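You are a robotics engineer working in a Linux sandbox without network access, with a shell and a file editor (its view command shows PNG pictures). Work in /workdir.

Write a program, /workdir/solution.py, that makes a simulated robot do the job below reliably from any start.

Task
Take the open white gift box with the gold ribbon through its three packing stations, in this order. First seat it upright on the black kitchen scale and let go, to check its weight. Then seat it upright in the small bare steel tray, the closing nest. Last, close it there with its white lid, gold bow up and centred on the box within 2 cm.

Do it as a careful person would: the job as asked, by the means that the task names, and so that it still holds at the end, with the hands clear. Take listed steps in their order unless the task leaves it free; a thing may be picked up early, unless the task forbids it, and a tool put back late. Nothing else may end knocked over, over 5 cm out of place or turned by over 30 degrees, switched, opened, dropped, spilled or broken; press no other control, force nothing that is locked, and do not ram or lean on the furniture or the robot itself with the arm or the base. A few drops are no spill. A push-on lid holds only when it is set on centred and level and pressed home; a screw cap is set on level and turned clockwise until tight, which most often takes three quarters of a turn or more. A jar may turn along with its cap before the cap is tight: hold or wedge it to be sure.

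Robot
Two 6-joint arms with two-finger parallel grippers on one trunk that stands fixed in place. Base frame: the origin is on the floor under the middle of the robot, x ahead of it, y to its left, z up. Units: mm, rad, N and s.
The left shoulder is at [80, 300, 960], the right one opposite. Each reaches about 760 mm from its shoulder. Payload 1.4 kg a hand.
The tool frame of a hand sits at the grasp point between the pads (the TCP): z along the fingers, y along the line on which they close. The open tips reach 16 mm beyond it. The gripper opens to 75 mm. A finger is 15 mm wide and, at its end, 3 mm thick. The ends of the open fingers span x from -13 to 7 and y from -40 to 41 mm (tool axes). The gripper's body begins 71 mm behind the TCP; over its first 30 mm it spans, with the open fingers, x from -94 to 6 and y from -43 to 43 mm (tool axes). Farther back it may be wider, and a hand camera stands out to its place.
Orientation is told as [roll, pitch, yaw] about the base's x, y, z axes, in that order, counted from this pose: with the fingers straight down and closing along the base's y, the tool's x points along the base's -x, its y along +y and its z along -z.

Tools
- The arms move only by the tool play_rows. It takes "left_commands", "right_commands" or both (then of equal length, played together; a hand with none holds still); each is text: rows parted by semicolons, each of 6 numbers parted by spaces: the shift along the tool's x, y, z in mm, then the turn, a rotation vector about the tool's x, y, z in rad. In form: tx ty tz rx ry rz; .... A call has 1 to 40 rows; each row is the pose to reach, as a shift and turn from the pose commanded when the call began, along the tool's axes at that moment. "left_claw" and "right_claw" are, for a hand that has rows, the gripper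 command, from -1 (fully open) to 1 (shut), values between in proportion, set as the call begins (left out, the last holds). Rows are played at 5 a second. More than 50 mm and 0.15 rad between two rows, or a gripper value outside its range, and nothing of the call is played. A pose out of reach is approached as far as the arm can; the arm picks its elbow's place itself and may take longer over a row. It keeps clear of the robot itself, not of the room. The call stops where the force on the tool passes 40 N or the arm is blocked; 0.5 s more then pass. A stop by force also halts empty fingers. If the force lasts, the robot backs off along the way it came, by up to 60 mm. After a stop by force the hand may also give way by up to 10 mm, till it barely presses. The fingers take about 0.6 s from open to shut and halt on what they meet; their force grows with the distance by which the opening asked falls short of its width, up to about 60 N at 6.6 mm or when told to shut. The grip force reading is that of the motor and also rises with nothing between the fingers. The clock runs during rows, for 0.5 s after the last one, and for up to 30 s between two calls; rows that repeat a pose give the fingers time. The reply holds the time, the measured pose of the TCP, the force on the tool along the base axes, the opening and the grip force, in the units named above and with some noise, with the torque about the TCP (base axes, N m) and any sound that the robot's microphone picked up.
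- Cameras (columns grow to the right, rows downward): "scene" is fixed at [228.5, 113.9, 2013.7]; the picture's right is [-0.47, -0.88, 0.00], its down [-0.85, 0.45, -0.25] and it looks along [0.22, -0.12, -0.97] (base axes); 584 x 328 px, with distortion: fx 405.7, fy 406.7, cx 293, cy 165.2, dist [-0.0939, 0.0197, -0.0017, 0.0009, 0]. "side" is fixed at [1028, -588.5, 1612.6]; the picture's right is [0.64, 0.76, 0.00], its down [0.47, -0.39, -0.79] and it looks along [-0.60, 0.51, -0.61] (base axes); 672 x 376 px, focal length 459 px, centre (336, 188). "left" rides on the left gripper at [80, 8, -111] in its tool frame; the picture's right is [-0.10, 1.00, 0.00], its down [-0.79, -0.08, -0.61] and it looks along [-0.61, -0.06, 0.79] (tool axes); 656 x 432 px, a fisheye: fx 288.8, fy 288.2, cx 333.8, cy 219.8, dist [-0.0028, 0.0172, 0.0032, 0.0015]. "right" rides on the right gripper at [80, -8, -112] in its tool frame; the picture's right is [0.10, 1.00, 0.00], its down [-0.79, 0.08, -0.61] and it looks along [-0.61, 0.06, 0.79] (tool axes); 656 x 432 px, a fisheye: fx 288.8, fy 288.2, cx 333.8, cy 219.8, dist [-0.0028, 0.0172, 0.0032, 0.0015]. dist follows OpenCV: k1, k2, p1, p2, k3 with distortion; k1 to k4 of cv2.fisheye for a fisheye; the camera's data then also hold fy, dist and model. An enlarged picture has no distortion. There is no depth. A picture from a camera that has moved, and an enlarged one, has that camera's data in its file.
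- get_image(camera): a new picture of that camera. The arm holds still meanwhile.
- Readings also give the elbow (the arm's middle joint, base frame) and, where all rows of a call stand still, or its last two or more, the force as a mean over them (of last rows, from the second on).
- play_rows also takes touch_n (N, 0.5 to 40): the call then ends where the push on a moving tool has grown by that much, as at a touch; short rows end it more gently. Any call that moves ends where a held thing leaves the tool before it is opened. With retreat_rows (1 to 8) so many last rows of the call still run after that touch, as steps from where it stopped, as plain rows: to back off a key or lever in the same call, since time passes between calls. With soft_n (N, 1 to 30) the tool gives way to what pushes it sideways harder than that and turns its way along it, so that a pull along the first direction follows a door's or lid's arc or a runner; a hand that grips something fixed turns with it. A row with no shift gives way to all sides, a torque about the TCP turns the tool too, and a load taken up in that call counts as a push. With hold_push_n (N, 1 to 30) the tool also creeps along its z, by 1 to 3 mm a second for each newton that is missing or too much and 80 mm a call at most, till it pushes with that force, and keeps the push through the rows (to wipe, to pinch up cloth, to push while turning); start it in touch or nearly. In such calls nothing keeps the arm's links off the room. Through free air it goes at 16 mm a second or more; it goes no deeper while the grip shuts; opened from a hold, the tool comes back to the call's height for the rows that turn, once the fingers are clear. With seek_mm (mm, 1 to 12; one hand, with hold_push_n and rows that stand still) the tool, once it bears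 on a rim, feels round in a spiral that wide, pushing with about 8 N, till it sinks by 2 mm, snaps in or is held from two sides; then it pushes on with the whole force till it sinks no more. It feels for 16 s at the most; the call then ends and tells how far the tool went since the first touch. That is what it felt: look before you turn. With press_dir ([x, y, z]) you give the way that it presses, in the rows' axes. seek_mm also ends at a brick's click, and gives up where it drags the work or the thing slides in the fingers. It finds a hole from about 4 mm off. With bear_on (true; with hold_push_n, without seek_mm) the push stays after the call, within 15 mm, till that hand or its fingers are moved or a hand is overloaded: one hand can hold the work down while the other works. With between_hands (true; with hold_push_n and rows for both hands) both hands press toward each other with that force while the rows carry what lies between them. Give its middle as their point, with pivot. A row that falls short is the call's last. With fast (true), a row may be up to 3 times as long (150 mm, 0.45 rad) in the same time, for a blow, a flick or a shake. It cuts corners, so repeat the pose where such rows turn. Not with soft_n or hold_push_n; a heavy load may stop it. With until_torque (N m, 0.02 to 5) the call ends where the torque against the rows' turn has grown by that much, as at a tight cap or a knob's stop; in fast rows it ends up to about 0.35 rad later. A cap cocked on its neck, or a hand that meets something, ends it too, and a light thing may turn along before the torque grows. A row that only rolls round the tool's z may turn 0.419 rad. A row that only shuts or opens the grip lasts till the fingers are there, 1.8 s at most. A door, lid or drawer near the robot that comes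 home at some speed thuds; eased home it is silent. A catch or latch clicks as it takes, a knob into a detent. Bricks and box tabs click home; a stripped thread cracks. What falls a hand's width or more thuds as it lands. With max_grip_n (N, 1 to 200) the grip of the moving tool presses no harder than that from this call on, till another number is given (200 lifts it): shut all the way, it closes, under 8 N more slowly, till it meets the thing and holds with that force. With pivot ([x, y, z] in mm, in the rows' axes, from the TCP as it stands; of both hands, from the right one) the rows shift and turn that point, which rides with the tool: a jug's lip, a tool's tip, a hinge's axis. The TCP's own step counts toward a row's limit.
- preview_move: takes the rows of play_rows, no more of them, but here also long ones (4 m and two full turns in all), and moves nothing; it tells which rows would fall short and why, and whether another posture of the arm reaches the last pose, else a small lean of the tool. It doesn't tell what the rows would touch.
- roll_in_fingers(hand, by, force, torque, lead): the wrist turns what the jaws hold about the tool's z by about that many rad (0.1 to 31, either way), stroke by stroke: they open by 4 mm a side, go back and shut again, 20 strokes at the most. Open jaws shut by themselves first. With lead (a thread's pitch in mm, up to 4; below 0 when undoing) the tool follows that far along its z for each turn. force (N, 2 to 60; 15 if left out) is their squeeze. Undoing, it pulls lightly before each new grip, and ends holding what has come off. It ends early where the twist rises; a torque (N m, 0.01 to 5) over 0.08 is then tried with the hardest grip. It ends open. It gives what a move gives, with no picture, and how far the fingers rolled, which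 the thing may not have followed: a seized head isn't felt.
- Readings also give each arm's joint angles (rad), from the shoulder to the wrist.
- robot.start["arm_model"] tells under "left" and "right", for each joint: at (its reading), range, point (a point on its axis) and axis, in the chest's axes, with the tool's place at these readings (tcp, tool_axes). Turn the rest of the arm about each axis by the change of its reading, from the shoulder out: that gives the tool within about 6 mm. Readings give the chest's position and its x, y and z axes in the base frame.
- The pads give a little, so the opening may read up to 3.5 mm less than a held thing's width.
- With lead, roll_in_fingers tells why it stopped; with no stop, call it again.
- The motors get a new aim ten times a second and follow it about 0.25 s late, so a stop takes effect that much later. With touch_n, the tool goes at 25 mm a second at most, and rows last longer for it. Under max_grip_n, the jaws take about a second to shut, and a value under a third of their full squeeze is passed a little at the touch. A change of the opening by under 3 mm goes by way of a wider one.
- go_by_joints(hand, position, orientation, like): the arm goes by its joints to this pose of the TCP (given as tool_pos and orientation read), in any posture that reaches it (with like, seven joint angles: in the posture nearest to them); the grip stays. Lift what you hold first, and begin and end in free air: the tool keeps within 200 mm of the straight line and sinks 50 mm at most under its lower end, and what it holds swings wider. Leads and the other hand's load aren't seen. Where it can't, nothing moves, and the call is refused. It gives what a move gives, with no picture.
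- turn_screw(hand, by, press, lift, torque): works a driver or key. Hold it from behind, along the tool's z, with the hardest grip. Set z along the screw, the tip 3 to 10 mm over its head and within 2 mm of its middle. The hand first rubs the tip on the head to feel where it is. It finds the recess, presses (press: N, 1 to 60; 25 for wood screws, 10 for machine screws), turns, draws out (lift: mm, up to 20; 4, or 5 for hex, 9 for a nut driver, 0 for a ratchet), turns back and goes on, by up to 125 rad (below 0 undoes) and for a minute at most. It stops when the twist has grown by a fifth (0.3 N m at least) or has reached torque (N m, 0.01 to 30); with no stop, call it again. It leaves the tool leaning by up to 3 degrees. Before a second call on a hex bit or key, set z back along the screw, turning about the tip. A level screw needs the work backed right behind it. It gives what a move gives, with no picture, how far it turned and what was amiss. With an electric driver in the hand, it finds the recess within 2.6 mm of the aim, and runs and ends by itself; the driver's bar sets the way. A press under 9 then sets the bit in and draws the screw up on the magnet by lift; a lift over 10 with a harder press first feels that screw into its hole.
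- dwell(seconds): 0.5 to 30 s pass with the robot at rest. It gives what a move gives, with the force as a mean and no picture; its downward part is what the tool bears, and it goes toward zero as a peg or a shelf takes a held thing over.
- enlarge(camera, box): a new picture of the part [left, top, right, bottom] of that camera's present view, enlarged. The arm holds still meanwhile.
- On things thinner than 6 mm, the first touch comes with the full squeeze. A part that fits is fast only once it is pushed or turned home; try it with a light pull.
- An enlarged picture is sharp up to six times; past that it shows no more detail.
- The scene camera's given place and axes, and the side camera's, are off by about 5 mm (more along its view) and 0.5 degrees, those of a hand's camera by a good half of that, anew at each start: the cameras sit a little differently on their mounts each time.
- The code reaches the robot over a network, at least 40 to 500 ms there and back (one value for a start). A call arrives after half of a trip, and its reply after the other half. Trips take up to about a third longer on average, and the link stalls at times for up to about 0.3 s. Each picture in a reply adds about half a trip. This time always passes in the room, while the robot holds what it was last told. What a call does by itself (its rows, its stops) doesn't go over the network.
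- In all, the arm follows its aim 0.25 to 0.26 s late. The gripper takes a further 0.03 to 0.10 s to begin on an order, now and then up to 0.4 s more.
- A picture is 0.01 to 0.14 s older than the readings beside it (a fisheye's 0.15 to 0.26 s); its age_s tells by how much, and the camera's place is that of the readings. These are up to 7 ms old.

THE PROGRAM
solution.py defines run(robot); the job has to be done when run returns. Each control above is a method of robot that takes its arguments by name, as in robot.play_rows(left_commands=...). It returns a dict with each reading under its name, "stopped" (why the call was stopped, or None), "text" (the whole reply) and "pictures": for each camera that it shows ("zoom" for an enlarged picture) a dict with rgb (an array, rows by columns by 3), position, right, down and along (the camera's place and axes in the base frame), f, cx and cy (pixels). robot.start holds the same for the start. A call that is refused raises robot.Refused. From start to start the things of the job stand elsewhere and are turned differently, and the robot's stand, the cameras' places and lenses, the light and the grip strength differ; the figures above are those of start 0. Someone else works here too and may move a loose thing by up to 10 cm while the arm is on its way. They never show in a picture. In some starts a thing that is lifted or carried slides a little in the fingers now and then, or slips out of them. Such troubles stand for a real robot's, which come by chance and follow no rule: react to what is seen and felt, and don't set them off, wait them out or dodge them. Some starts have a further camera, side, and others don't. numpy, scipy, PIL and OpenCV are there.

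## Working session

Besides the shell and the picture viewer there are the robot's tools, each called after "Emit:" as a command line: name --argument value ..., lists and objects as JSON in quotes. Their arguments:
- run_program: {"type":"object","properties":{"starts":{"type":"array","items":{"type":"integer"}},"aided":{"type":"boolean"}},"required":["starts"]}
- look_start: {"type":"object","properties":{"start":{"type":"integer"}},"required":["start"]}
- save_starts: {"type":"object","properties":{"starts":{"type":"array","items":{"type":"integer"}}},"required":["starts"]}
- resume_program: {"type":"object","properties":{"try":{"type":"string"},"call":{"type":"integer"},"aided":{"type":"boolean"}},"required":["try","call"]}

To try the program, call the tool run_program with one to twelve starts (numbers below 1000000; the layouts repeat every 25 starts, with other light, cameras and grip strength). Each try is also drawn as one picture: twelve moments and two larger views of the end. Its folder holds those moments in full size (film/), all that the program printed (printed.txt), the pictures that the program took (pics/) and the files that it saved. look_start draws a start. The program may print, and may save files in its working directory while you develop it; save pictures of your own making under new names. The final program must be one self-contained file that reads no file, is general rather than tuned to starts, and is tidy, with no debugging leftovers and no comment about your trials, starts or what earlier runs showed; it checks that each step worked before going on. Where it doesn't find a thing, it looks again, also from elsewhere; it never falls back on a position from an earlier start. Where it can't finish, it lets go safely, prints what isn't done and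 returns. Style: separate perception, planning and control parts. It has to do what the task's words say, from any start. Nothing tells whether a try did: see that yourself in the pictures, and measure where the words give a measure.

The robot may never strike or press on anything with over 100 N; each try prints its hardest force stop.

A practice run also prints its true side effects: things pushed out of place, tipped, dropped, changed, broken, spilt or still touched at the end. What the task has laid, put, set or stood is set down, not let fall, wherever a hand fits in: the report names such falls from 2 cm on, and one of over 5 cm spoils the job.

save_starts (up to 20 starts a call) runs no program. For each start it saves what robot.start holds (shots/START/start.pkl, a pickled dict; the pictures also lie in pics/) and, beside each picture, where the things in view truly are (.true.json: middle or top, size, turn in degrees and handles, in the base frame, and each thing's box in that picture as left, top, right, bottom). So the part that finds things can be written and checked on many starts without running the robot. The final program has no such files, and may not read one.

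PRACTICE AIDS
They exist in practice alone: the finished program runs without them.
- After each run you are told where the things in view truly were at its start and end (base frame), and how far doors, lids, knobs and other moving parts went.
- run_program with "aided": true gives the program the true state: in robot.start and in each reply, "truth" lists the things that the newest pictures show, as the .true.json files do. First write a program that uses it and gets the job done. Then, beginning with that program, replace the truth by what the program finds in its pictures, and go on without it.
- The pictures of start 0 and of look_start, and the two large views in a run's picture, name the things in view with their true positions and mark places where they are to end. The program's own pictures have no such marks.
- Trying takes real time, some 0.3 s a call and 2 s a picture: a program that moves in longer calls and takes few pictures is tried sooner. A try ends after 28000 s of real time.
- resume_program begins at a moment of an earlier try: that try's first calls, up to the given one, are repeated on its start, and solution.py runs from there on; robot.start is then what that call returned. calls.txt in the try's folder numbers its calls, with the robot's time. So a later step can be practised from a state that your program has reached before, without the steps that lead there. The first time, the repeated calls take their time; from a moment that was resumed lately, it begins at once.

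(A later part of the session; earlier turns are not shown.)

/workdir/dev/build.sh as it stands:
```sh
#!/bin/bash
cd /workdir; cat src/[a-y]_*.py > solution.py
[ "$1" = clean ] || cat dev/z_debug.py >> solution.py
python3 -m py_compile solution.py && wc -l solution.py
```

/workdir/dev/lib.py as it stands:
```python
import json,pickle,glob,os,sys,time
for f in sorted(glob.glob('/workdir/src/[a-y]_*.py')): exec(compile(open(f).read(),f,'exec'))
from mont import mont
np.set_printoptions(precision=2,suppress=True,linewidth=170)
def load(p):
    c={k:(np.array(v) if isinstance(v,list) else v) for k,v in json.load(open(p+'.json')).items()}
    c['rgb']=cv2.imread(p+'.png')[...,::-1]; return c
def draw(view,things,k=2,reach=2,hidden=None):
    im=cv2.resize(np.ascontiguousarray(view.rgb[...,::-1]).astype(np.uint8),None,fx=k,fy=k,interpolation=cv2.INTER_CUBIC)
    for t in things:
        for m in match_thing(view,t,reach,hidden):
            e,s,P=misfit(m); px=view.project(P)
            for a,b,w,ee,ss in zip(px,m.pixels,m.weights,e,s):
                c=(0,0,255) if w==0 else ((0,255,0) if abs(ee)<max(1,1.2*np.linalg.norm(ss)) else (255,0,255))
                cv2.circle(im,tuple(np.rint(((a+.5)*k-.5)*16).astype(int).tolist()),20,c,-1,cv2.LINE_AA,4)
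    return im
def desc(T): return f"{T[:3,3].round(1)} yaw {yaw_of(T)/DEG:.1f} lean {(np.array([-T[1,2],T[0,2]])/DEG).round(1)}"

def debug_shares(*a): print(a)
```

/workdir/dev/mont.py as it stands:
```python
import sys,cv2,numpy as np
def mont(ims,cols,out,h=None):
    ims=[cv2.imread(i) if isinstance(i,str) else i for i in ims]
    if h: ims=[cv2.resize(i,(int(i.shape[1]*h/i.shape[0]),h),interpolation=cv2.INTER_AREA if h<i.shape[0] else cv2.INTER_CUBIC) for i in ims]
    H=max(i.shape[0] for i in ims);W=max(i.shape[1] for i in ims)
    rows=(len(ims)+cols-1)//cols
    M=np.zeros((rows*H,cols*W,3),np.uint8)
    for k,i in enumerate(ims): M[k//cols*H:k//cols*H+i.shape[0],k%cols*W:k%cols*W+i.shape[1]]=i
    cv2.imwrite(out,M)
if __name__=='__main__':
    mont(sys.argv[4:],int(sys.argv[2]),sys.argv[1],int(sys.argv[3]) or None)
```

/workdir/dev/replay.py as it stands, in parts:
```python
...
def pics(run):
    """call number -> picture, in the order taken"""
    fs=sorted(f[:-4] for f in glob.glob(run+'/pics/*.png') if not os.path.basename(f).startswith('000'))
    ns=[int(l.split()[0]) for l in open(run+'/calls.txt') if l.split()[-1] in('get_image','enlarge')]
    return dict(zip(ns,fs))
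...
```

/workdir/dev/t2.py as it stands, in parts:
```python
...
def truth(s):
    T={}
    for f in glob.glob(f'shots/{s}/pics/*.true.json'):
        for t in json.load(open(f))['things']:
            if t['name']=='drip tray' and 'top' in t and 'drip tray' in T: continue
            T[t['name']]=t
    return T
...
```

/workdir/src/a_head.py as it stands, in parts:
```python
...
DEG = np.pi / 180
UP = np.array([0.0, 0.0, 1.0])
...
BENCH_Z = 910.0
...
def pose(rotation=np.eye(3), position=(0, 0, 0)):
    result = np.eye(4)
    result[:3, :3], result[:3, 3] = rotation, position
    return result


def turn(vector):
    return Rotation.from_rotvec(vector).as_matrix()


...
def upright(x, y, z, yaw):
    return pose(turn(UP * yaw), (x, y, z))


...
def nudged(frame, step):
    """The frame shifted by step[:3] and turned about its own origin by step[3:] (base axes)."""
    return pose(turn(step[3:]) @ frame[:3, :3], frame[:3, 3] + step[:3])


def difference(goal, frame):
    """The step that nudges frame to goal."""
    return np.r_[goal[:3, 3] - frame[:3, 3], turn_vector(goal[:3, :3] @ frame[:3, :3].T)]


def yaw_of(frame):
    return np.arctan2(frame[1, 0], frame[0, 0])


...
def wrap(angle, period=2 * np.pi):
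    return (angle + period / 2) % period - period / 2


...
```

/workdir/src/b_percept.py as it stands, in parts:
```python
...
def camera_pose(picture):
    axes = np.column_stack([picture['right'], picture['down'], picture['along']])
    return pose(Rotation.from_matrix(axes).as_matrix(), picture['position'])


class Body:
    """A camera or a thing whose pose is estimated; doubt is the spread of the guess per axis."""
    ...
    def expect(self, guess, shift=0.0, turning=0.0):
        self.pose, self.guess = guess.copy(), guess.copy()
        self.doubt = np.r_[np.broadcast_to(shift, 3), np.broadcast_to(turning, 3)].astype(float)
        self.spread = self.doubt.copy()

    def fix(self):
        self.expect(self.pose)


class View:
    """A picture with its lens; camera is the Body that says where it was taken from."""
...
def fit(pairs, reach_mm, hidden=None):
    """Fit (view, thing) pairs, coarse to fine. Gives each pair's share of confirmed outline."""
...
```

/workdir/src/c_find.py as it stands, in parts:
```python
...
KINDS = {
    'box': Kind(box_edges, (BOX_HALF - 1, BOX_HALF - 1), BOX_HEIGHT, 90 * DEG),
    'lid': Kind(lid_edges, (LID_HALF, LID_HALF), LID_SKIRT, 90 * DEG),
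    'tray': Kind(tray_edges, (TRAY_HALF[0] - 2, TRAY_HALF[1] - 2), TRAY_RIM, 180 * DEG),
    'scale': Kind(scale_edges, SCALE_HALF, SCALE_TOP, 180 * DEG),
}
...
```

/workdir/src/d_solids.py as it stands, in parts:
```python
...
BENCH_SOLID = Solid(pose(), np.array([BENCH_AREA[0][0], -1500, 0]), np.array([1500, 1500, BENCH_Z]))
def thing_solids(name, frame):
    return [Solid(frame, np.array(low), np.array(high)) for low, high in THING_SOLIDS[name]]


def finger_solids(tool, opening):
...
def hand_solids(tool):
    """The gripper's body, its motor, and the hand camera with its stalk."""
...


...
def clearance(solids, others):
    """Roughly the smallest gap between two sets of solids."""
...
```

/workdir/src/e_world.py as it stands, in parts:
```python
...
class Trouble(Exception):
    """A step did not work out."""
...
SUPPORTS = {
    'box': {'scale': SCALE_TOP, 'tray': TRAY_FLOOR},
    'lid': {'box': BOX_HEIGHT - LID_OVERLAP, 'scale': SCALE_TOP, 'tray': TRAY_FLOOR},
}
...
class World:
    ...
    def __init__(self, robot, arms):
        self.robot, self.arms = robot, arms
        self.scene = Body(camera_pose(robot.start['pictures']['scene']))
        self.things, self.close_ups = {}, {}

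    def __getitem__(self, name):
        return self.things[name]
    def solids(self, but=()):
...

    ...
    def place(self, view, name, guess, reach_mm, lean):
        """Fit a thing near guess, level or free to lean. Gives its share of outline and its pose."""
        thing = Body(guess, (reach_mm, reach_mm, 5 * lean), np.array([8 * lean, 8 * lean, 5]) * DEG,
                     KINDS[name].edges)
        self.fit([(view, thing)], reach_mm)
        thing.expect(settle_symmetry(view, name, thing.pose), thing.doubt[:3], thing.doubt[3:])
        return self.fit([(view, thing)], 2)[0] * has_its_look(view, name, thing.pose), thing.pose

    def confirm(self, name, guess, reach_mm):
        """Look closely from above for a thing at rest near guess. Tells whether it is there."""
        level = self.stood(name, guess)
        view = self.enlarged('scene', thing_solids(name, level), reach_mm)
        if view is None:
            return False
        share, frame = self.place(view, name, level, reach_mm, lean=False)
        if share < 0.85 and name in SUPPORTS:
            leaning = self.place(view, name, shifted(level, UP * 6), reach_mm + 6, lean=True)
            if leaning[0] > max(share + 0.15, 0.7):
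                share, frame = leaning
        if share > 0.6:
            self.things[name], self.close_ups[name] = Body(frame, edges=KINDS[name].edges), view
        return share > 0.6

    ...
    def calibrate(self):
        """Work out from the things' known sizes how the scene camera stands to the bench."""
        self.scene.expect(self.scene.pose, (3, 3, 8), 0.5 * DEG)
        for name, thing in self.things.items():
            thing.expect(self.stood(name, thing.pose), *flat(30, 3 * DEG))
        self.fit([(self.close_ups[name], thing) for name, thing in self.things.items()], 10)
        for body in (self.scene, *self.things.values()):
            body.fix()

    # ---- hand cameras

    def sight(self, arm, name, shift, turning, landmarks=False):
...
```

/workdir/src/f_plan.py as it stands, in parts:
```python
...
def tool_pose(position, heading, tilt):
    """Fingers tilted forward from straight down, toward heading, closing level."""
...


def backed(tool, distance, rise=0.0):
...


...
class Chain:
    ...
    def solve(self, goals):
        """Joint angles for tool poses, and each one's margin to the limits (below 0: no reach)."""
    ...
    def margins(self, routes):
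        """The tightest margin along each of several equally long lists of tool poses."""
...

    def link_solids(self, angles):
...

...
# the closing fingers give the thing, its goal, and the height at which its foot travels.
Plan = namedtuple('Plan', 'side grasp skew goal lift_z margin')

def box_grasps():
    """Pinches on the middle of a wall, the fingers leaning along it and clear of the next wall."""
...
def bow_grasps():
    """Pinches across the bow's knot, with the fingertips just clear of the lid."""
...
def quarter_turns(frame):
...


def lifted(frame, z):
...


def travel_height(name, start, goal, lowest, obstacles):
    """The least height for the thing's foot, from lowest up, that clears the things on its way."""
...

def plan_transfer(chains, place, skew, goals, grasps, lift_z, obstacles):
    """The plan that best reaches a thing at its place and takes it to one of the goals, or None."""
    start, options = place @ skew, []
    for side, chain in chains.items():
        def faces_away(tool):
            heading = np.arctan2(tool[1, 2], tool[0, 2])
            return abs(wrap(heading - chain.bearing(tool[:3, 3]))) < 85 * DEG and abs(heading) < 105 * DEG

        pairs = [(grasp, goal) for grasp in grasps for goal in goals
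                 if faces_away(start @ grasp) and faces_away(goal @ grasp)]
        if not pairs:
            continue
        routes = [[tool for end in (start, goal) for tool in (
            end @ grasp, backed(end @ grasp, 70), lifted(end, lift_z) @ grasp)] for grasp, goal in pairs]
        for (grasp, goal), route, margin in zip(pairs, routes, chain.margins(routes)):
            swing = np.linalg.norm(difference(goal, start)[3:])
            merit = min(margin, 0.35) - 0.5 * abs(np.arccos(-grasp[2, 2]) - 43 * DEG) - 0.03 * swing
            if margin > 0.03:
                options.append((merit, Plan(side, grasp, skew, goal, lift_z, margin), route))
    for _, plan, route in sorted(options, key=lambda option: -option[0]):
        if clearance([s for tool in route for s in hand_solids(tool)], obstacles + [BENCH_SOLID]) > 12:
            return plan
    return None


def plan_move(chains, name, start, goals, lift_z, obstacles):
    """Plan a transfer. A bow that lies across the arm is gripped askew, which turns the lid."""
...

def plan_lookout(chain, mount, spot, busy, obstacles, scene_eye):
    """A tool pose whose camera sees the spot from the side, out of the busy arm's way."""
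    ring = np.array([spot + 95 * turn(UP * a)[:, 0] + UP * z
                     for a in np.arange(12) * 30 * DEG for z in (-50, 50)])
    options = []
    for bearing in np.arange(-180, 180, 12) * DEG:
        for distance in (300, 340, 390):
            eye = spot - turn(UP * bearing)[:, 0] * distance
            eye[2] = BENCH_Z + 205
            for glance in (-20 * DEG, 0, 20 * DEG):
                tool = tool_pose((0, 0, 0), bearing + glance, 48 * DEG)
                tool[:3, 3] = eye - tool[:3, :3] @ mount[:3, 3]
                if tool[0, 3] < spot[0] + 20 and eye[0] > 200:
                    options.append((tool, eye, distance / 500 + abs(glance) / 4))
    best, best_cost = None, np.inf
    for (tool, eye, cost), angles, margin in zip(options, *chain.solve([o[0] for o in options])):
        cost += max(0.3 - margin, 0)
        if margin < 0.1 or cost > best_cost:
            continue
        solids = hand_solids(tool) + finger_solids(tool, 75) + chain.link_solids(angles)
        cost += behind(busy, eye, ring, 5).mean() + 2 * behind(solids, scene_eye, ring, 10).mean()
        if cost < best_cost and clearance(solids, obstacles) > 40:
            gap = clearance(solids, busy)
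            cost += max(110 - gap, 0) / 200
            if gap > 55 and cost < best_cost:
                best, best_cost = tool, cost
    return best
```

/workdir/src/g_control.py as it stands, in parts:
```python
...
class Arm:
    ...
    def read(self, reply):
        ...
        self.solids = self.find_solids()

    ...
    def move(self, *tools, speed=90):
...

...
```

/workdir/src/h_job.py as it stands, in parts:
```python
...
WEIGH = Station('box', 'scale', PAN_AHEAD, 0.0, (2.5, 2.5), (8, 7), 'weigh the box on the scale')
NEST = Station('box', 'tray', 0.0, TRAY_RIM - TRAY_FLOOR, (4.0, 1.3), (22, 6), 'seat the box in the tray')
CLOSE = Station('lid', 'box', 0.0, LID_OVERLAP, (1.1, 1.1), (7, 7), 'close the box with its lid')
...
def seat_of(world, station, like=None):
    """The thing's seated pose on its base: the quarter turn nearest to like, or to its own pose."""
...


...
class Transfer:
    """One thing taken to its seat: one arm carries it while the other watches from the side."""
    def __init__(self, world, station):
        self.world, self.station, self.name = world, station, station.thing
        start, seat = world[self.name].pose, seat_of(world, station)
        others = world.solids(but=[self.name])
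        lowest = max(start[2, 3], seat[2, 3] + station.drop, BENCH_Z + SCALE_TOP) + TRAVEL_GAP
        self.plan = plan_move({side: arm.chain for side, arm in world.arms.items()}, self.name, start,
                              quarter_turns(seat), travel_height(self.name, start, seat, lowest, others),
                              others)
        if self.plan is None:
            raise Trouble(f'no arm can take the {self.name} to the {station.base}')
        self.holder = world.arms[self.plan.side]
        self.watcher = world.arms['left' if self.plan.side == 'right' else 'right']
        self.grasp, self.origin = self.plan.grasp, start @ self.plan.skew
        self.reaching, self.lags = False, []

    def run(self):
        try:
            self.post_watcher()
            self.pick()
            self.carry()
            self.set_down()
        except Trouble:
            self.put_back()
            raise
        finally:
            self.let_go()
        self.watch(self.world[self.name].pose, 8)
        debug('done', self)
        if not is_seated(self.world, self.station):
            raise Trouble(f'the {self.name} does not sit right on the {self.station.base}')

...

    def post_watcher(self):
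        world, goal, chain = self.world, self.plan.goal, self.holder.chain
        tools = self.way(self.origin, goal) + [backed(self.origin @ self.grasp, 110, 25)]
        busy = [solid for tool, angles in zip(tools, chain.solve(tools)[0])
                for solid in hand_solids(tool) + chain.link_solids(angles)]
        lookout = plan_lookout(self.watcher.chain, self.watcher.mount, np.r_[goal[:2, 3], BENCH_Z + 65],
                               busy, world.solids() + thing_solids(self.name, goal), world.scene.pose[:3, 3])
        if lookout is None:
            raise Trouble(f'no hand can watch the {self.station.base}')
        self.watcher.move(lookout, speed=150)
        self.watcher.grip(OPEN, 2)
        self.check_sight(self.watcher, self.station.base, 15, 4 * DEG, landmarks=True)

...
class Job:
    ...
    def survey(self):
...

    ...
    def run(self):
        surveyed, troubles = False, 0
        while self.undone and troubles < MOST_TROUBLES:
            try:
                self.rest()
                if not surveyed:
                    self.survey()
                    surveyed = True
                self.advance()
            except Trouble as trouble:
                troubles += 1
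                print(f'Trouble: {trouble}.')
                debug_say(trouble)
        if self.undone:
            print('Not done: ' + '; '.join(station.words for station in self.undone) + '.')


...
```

View /workdir/v/m.png

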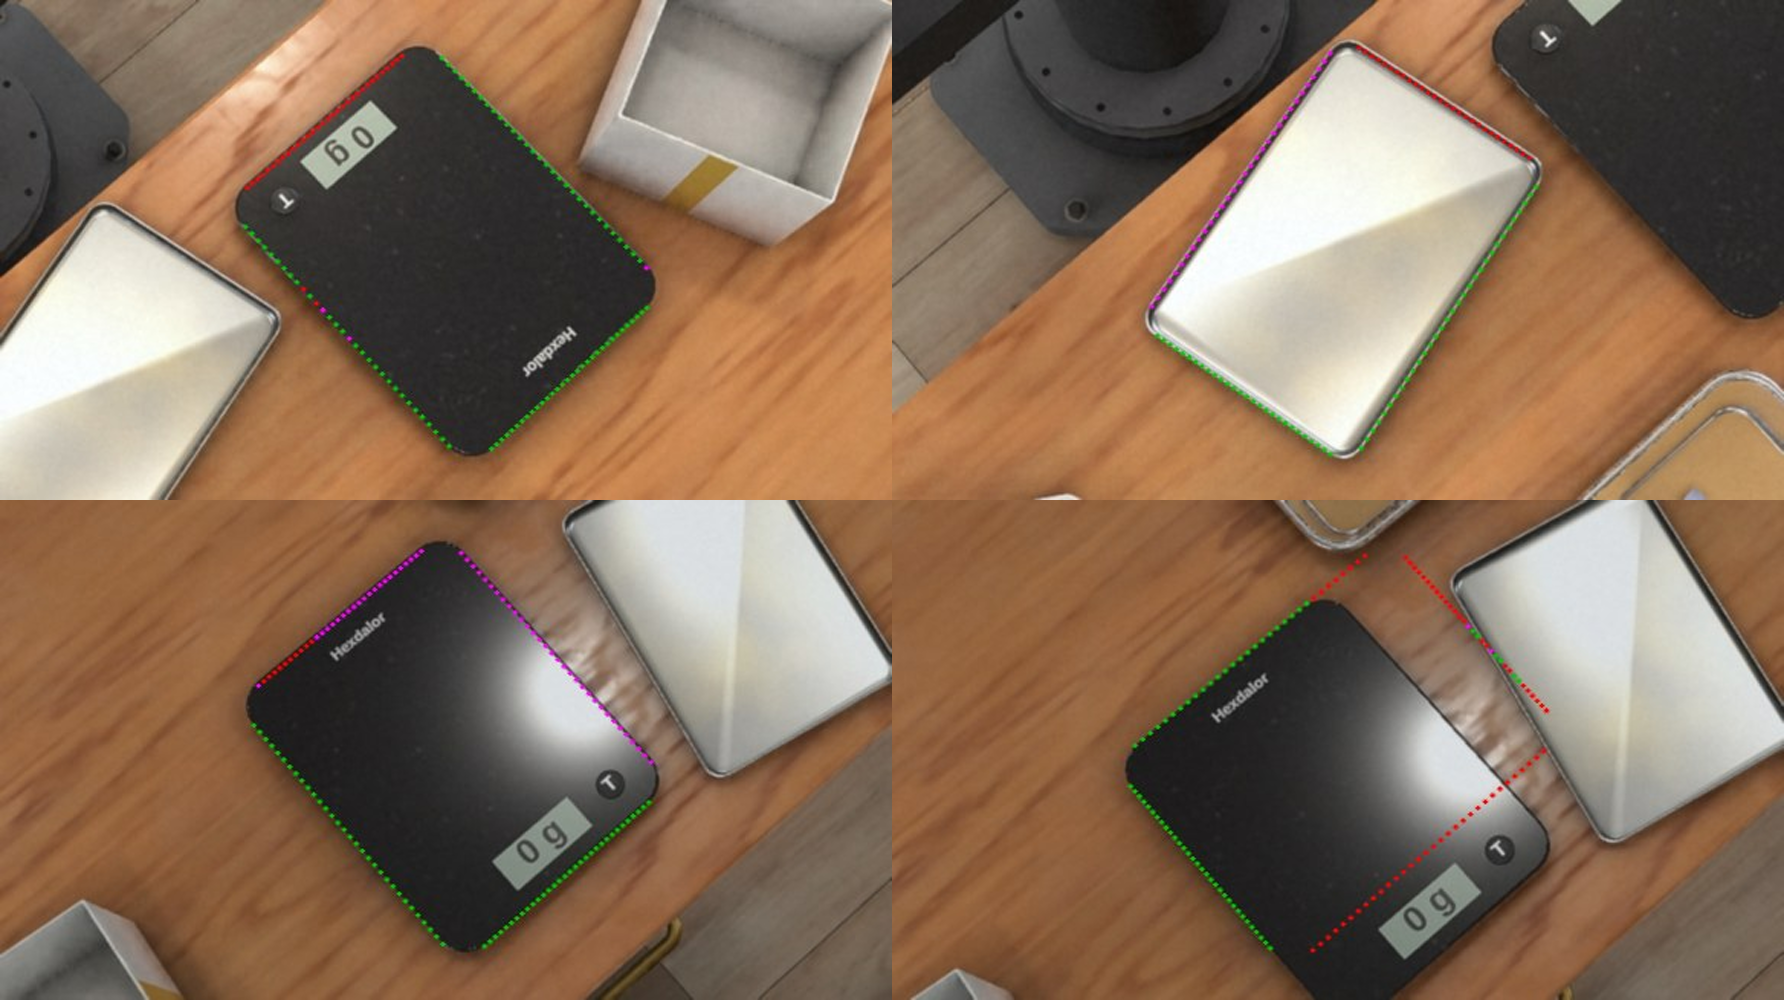

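```bash
cd /workdir; cat > dev/t7.py <<'EOF'
from lib import *
from replay import pics
for run,items in (('runs/011_start4',[(6,'scale',(508,100,0)),(8,'tray',(432,-119,104))]),('runs/011_start10',[(6,'scale',(573,106,0))])):
    P=pics(run)
    for n,name,(x,y,a) in items:
        p=load(P[n]); v=View(p,Body(camera_pose(p)))
        for dz in (0,15):
            b=Body(upright(x,y,910,a*DEG),(12,12,dz),(0,0,5*DEG),KINDS[name].edges)
            print(run,name,dz,fit([(v,b)],12),desc(b.pose),b.spread[:3])
for run in sorted(glob.glob('runs/01[01]_start*')):
    F=pickle.load(open(run+'/fits.pkl','rb'))
    for f in F:
        if len(f['pairs'])==4 and f['reach']==10 and len({p[1] for p in f['pairs']})==1:
            c=f['pairs'][0][1]; d=difference(f['after'][c][0],f['before'][c][0]); print(run,d[:3],d[3:]/DEG,f['after'][c][1][:3],np.round(f['result'],2)); break
EOF
python3 dev/t7.py
```

```text
runs/011_start4 scale 0 [np.float64(0.6910569105691057)] [507.9 100.1 910. ] yaw -0.7 lean [0. 0.] [0.25 0.22 0.  ]
runs/011_start4 scale 15 [np.float64(0.9375)] [507.6  95.8 922.4] yaw -0.2 lean [-0.  0.] [0.17 0.41 1.14]
runs/011_start4 tray 0 [np.float64(0.5943396226415094)] [ 431.8 -117.7  910. ] yaw 104.3 lean [-0.  0.] [0.27 0.19 0.  ]
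runs/011_start4 tray 15 [np.float64(1.0)] [ 433.1 -118.2  924.6] yaw 104.1 lean [ 0. -0.] [0.21 0.19 1.14]
runs/011_start10 scale 0 [np.float64(0.5541125541125541)] [573.9 104.  910. ] yaw -0.5 lean [ 0. -0.] [0.21 0.21 0.  ]
runs/011_start10 scale 15 [np.float64(1.0)] [571.4 103.7 923.9] yaw -0.5 lean [0. 0.] [0.33 0.15 1.16]
runs/011_start14 [-0.09 -0.1  -2.92] [ 0.12 -0.12 -0.  ] [2.94 2.94 0.61] [0.98 1.   0.98 0.93]
runs/011_start15 [-0.19  0.52  3.01] [-0.62 -0.21  0.04] [2.94 2.94 0.68] [0.99 0.99 0.97 0.89]
runs/011_start5 [-0.53  0.14 -7.05] [-0.16 -0.69  0.04] [2.94 2.94 0.75] [0.96 1.   0.97 0.96]
runs/011_start6 [ 0.04  0.12 -2.16] [-0.17  0.02  0.01] [2.94 2.94 0.87] [1.   1.   0.97 0.91]
```

```bash
cd /workdir; cat > dev/t8.py <<'EOF'
"""planning of all three transfers with true poses (optionally displaced)"""
from lib import *
from t2 import truth
from multiprocessing import Pool
class R:
    def __init__(s,d): s.start=d
def one(arg):
    s,seed=arg
    d=pickle.load(open(f'shots/{s}/start.pkl','rb')); T=truth(s); rng=np.random.default_rng(seed*100+s)
    job=Job(R(d)); w=job.world
    mk=lambda t,dy=0: upright(*t.get('centre',t.get('top'))[:2],910,(t['yaw']+dy)*DEG)
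    P={'scale':mk(T['kitchen scale pan'],90)@upright(-18,0,0,0),'tray':mk(T['drip tray']),'box':mk(T['gift box']),'lid':mk(T['box lid'])}
    for n in P: w.things[n]=Body(P[n],edges=KINDS[n].edges)
    if seed:
        for _ in range(200):
            n=rng.choice(['box','lid','tray']); a=rng.uniform(0,6.3); r=rng.uniform(30,100)
            Q=nudged(P[n],np.r_[r*np.cos(a),r*np.sin(a),0,0,0,rng.uniform(-.3,.3)])
            if clearance(thing_solids(n,Q),w.solids(but=[n]))>8 and clearance(w.solids(but=[n]),thing_solids(n,Q))>8 and 420<Q[0,3]<650: w.things[n].expect(Q); break
    out=[f'{n}{Q[:2,3].round()}' if seed else ''];t0=time.time()
    for st in (WEIGH,NEST,CLOSE):
        try:
            t=Transfer(w,st); p=t.plan
            o=f"{p.side[0]} t{np.arccos(-p.grasp[2,2])/DEG:.0f} m{p.margin:.2f} sk{yaw_of(p.skew)/DEG:.0f}"
            lk=t.lookout
            e=(lk@t.watcher.mount)[:3,3]-p.goal[:3,3]; o+=f" lk {np.arctan2(e[1],e[0])/DEG:.0f}/{np.hypot(*e[:2]):.0f}"
            w[st.thing].expect(p.goal)
        except Trouble as e:
            o='FAIL '+str(e); w[st.thing].expect(seat_of(w,st))
        out.append(o)
    return f"{s}/{seed} "+' | '.join(out)+f' {time.time()-t0:.1f}s'
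if __name__=='__main__':
    seeds=[int(a) for a in sys.argv[1:]] or [0]
    with Pool(os.cpu_count()) as p:
        for r in p.imap(one,[(s,k) for k in seeds for s in range(25) if s!=7]): print(r)
EOF
python3 - <<'EOF'
import re
p='/workdir/src/h_job.py'; s=open(p).read()
s=s.replace("""        self.reaching, self.lags = False, []
""","""        self.reaching, self.lags = False, []
        self.lookout = self.find_lookout()
""")
s=s.replace("""    def post_watcher(self):
        world, goal""","""    def find_lookout(self):
        world, goal""")
s=s.replace("""        self.watcher.move(lookout, speed=150)
""","""        return lookout

    def post_watcher(self):
        self.watcher.move(self.lookout, speed=150)
""")
open(p,'w').write(s)
EOF
nproc; time python3 dev/t8.py 0
```

```text
2
0/0  | l t45 m0.68 sk0 lk -108/300 | l t55 m0.46 sk0 lk -132/340 | r t45 m0.47 sk0 lk 108/340 0.4s
1/0  | l t45 m0.61 sk0 lk -108/390 | l t45 m0.50 sk0 lk -144/390 | r t45 m0.34 sk0 lk 120/390 0.5s
2/0  | l t45 m0.82 sk0 lk -108/390 | l t45 m0.80 sk0 lk -120/300 | r t55 m0.36 sk12 lk 96/340 0.5s
3/0  | l t45 m0.43 sk0 lk -108/390 | l t45 m0.73 sk0 lk -120/300 | r t45 m0.44 sk0 lk 120/390 0.6s
4/0  | l t45 m0.56 sk0 lk -108/390 | l t45 m0.56 sk0 lk -108/300 | r t55 m0.28 sk-22 lk 108/340 0.5s
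5/0  | l t45 m0.67 sk0 lk -108/390 | l t45 m0.77 sk0 lk -108/300 | r t45 m0.50 sk0 lk 120/390 0.5s
6/0  | l t45 m0.71 sk0 lk -120/340 | l t55 m0.54 sk0 lk -120/300 | r t45 m0.35 sk32 lk 108/340 0.7s
8/0  | l t45 m0.48 sk0 lk -120/300 | l t50 m0.41 sk0 lk -120/300 | r t45 m0.33 sk0 lk 120/390 0.6s
9/0  | l t50 m0.38 sk0 lk -132/340 | l t50 m0.38 sk0 lk -120/300 | r t55 m0.20 sk12 lk 120/390 0.6s
10/0  | l t45 m0.71 sk0 lk -120/300 | l t50 m0.52 sk0 lk -120/300 | r t55 m0.45 sk32 lk 108/390 0.6s
11/0  | l t45 m0.39 sk0 lk -132/340 | l t60 m0.45 sk0 lk -120/340 | r t55 m0.36 sk12 lk 120/390 0.6s
12/0  | l t45 m0.42 sk0 lk -108/390 | l t45 m0.31 sk0 lk -132/340 | r t55 m0.54 sk0 lk 120/390 0.7s
13/0  | l t45 m0.72 sk0 lk -132/340 | l t45 m0.61 sk0 lk -144/390 | r t50 m0.55 sk0 lk 120/340 0.4s
14/0  | FAIL no hand can watch the scale | FAIL no hand can watch the tray | r t55 m0.28 sk0 lk 120/390 0.4s
15/0  | l t45 m0.76 sk0 lk -108/390 | l t55 m0.35 sk0 lk -120/340 | r t45 m0.52 sk32 lk 108/340 0.6s
16/0  | l t45 m0.81 sk0 lk -120/300 | l t45 m0.53 sk0 lk -132/300 | r t55 m0.34 sk0 lk 108/300 0.4s
17/0  | l t45 m0.71 sk0 lk -120/300 | l t55 m0.33 sk0 lk -120/340 | r t55 m0.44 sk-12 lk 108/340 0.5s
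18/0  | l t45 m0.88 sk0 lk -108/300 | l t45 m0.80 sk0 lk -120/300 | r t45 m0.44 sk0 lk 120/390 0.4s
19/0  | l t45 m0.75 sk0 lk -108/390 | l t45 m0.48 sk0 lk -120/340 | r t45 m0.36 sk0 lk 108/340 0.5s
20/0  | l t45 m0.82 sk0 lk -108/390 | l t45 m0.82 sk0 lk -132/390 | r t45 m0.52 sk0 lk 120/340 0.5s
21/0  | l t50 m0.39 sk0 lk -108/390 | l t50 m0.37 sk0 lk -120/300 | r t55 m0.31 sk0 lk 120/390 0.6s
22/0  | l t45 m0.71 sk0 lk -120/340 | l t50 m0.31 sk0 lk -120/340 | r t55 m0.35 sk0 lk 108/340 0.5s
23/0  | l t45 m0.75 sk0 lk -108/390 | l t50 m0.31 sk0 lk -120/340 | r t50 m0.41 sk0 lk 108/340 0.5s
24/0  | l t45 m0.63 sk0 lk -108/390 | l t45 m0.36 sk0 lk -132/390 | r t45 m0.51 sk0 lk 120/340 0.4s
real	0m6.637s
user	0m12.830s
sys	0m0.102s
```

```bash
cd /workdir; cat > dev/t9.py <<'EOF'
from lib import *
import t8
src=open('/workdir/src/f_plan.py').read()
import lib
def pl(chain, mount, spot, busy, obstacles, scene_eye):
    ring = np.array([spot + 95 * turn(UP * a)[:, 0] + UP * z for a in np.arange(12) * 30 * DEG for z in (-50, 50)])
    options = []
    for bearing in np.arange(-180, 180, 12) * DEG:
        for distance in (300, 340, 390,440):
            eye = spot - turn(UP * bearing)[:, 0] * distance
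            eye[2] = BENCH_Z + 205
            for glance in (-20 * DEG, 0, 20 * DEG):
                tool = tool_pose((0, 0, 0), bearing + glance, 48 * DEG)
                tool[:3, 3] = eye - tool[:3, :3] @ mount[:3, 3]
                if tool[0, 3] < spot[0] + 20 and eye[0] > 200:
                    options.append((tool, eye, (round(bearing/DEG),distance,round(glance/DEG))))
    print('watcher y',chain.points[0,1], 'spot',spot)
    for (tool, eye, tag), angles, margin in zip(options, *chain.solve([o[0] for o in options])):
        if margin>0.1:
            solids = hand_solids(tool) + finger_solids(tool, 75) + chain.link_solids(angles)
            a,b=clearance(solids,obstacles),clearance(solids,busy)
            if b>25: print(tag,round(margin,2),round(a),round(b))
lib.plan_lookout=pl
print(t8.one((14,0)))
EOF
python3 dev/t9.py | head -70
```

```text
watcher y 300.0 spot [628. -50. 975.]
(-60, 390, 0) 0.4 77 34
(-60, 440, 0) 0.35 77 77
(-60, 440, 20) 0.57 77 61
(-48, 390, -20) 0.5 77 27
(-48, 390, 0) 0.66 77 25
(-48, 440, -20) 0.44 78 68
(-48, 440, 0) 0.63 78 75
(-48, 440, 20) 0.73 77 66
(-36, 440, -20) 0.68 99 59
(-36, 440, 0) 0.74 80 55
(-36, 440, 20) 0.75 87 52
(-24, 440, 20) 0.62 97 37
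watcher y 300.0 spot [ 562. -277.  975.]
(-72, 440, -20) 0.17 120 32
(-72, 440, 0) 0.43 82 43
(-72, 440, 20) 0.45 71 27
(-60, 440, -20) 0.58 170 29
(-60, 440, 0) 0.69 131 29
watcher y 300.0 spot [ 562. -277.  975.]
(-72, 440, -20) 0.17 161 195
(-72, 440, 0) 0.43 156 191
(-72, 440, 20) 0.45 156 188
(-60, 390, -20) 0.51 158 124
(-60, 390, 0) 0.53 158 114
(-60, 390, 20) 0.51 153 125
(-60, 440, -20) 0.58 183 168
(-60, 440, 0) 0.69 165 159
(-60, 440, 20) 0.73 158 171
(-48, 390, -20) 0.64 162 73
(-48, 390, 0) 0.62 161 80
(-48, 390, 20) 0.6 154 102
(-48, 440, -20) 0.73 204 112
(-48, 440, 0) 0.74 190 117
(-48, 440, 20) 0.7 179 142
(-36, 390, 0) 0.42 165 38
(-36, 390, 20) 0.37 161 74
(-36, 440, -20) 0.71 213 49
(-36, 440, 0) 0.64 209 67
(-36, 440, 20) 0.5 204 105
14/0  | FAIL no hand can watch the scale | FAIL no hand can watch the tray | FAIL no hand can watch the box 0.4s
```

```bash
cd /workdir; python3 - <<'EOF'
p='/workdir/src/f_plan.py'; s=open(p).read()
old=s[s.index("def plan_transfer("):s.index("def plan_lookout(")]
new='''def plan_transfer(side, chain, place, skew, goals, grasps, lift_z, obstacles):
    """The arm's best plan to reach a thing at its place and take it to one of the goals, or None."""
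    def faces_away(tool):
        heading = np.arctan2(tool[1, 2], tool[0, 2])
        return abs(wrap(heading - chain.bearing(tool[:3, 3]))) < 85 * DEG and abs(heading) < 105 * DEG

    start = place @ skew
    pairs = [(grasp, goal) for grasp in grasps for goal in goals
             if faces_away(start @ grasp) and faces_away(goal @ grasp)]
    routes = [[tool for end in (start, goal) for tool in (
        end @ grasp, backed(end @ grasp, 70), lifted(end, lift_z) @ grasp)] for grasp, goal in pairs]
    options = []
    for (grasp, goal), route, margin in zip(pairs, routes, chain.margins(routes) if routes else []):
        swing = np.linalg.norm(difference(goal, start)[3:])
        merit = min(margin, 0.35) - 0.5 * abs(np.arccos(-grasp[2, 2]) - 43 * DEG) - 0.03 * swing
        if margin > 0.03:
            options.append((Plan(side, grasp, skew, goal, lift_z, margin, merit), route))
    for plan, route in sorted(options, key=lambda option: -option[0].merit):
        if clearance([s for tool in route for s in hand_solids(tool)], obstacles + [BENCH_SOLID]) > 12:
            return plan
    return None


def plan_moves(chains, name, start, goals, lift_z, obstacles):
    """Plans for a transfer, best first. A bow that lies across the arm is gripped askew."""
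    grasps = list(box_grasps() if name == 'box' else bow_grasps())
    plans = []
    for skew in (0,) if name == 'box' else (0, 12, -12, 22, -22, 32, -32):
        for side, chain in chains.items():
            plan = plan_transfer(side, chain, start, upright(0, 0, 0, skew * DEG), goals, grasps,
                                 lift_z, obstacles)
            if plan is not None:
                plans.append((max(0.15 - plan.margin, 0), abs(skew), -plan.merit, len(plans), plan))
    return [ranked[-1] for ranked in sorted(plans)]


'''
s=s.replace(old,new)
s=s.replace("'side grasp skew goal lift_z margin')","'side grasp skew goal lift_z margin merit')")
s=s.replace("for distance in (300, 340, 390):","for distance in (300, 340, 390, 440, 500, 560):")
open(p,'w').write(s)

p='/workdir/src/h_job.py'; s=open(p).read()
old=s[s.index("        self.plan = plan_move("):s.index("    def run(self):\n        try:\n            self.post_watcher")]
new='''        lift_z = travel_height(self.name, start, seat, lowest, others)
        chains = {side: arm.chain for side, arm in world.arms.items()}
        for self.plan in plan_moves(chains, self.name, start, quarter_turns(seat), lift_z, others):
            self.holder = world.arms[self.plan.side]
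            self.watcher = world.arms['left' if self.plan.side == 'right' else 'right']
            self.grasp, self.origin = self.plan.grasp, start @ self.plan.skew
            self.lookout = self.find_lookout()
            if self.lookout is not None:
                break
        else:
            raise Trouble(f'the arms cannot take the {self.name} to the {station.base}')
        self.reaching, self.lags = False, []

'''
s=s.replace(old,new)
old=s[s.index("        lookout = plan_lookout("):s.index("    def post_watcher")]
new='''        return plan_lookout(self.watcher.chain, self.watcher.mount, np.r_[goal[:2, 3], BENCH_Z + 65],
                            busy, world.solids() + thing_solids(self.name, goal), world.scene.pose[:3, 3])

'''
s=s.replace(old,new)
open(p,'w').write(s)

p='/workdir/src/e_world.py'; s=open(p).read()
s=s.replace("""        self.things, self.close_ups = {}, {}
""","""        self.things, self.close_ups = {}, {}
        self.calibrated = False
""")
s=s.replace("""        thing = Body(guess, (reach_mm, reach_mm, 5 * lean), np.array([8 * lean, 8 * lean, 5]) * DEG,
                     KINDS[name].edges)
""","""        height_doubt = 5 * lean if self.calibrated else 15
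        thing = Body(guess, (reach_mm, reach_mm, height_doubt), np.array([8 * lean, 8 * lean, 5]) * DEG,
                     KINDS[name].edges)
""")
s=s.replace("if share < 0.85 and name in SUPPORTS:","if share < 0.85 and name in SUPPORTS and self.calibrated:")
s=s.replace("self.scene.expect(self.scene.pose, (3, 3, 8), 0.5 * DEG)","self.scene.expect(self.scene.pose, (3, 3, 12), 0.5 * DEG)")
s=s.replace("""            body.fix()

    # ---- hand""","""            body.fix()
        self.calibrated = True

    # ---- hand""")
open(p,'w').write(s)
p='/workdir/src/h_job.py'; s=open(p).read()
s=s.replace("""        surveyed, troubles = False, 0
""","""        troubles = 0
""")
s=s.replace("""                if not surveyed:
                    self.survey()
                    surveyed = True
""","""                if not self.world.calibrated:
                    self.survey()
""")
open(p,'w').write(s)
EOF
python3 dev/t8.py 0 | sed -n '3p;5p;14p'; python3 dev/t8.py 1 2 3 4 5 6 > v/t8.txt; grep -c . v/t8.txt; grep FAIL v/t8.txt | cut -c1-220
```

```text
2/0  | l t45 m0.82 sk0 lk -108/440 | l t45 m0.80 sk0 lk -120/300 | r t55 m0.36 sk12 lk 96/340 0.6s
4/0  | l t45 m0.56 sk0 lk -120/440 | l t45 m0.56 sk0 lk -108/300 | r t55 m0.28 sk-22 lk 108/340 0.6s
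14/0  | r t60 m0.21 sk0 lk 120/440 | r t50 m0.32 sk0 lk 108/500 | r t55 m0.28 sk0 lk 120/390 0.7s
144
0/1 tray[ 568. -148.] | l t45 m0.68 sk0 lk -108/300 | FAIL the arms cannot take the box to the tray | r t45 m0.42 sk0 lk 108/390 0.7s
6/1 lid[ 563. -276.] | l t45 m0.71 sk0 lk -120/340 | l t55 m0.54 sk0 lk -120/300 | FAIL the arms cannot take the lid to the box 0.6s
6/2 tray[ 565. -120.] | l t45 m0.71 sk0 lk -120/340 | r t60 m0.28 sk0 lk 108/560 | FAIL the arms cannot take the lid to the box 0.6s
9/2 tray[603. -52.] | l t50 m0.38 sk0 lk -132/340 | l t60 m0.46 sk0 lk -132/300 | FAIL the arms cannot take the lid to the box 0.6s
23/3 tray[ 536. -204.] | l t45 m0.75 sk0 lk -108/440 | FAIL the arms cannot take the box to the tray | r t50 m0.41 sk0 lk 120/340 0.8s
10/4 lid[ 593. -472.] | l t45 m0.71 sk0 lk -120/300 | l t50 m0.52 sk0 lk -120/300 | FAIL the arms cannot take the lid to the box 0.5s
9/5 tray[642. -65.] | l t50 m0.38 sk0 lk -132/340 | FAIL the arms cannot take the box to the tray | FAIL the arms cannot take the lid to the box 0.4s
23/6 tray[ 557. -188.] | l t45 m0.75 sk0 lk -108/440 | FAIL the arms cannot take the box to the tray | r t50 m0.41 sk0 lk 120/340 0.8s
```

```bash
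cd /workdir; dev/build.sh
```

```text
1472 solution.py
```

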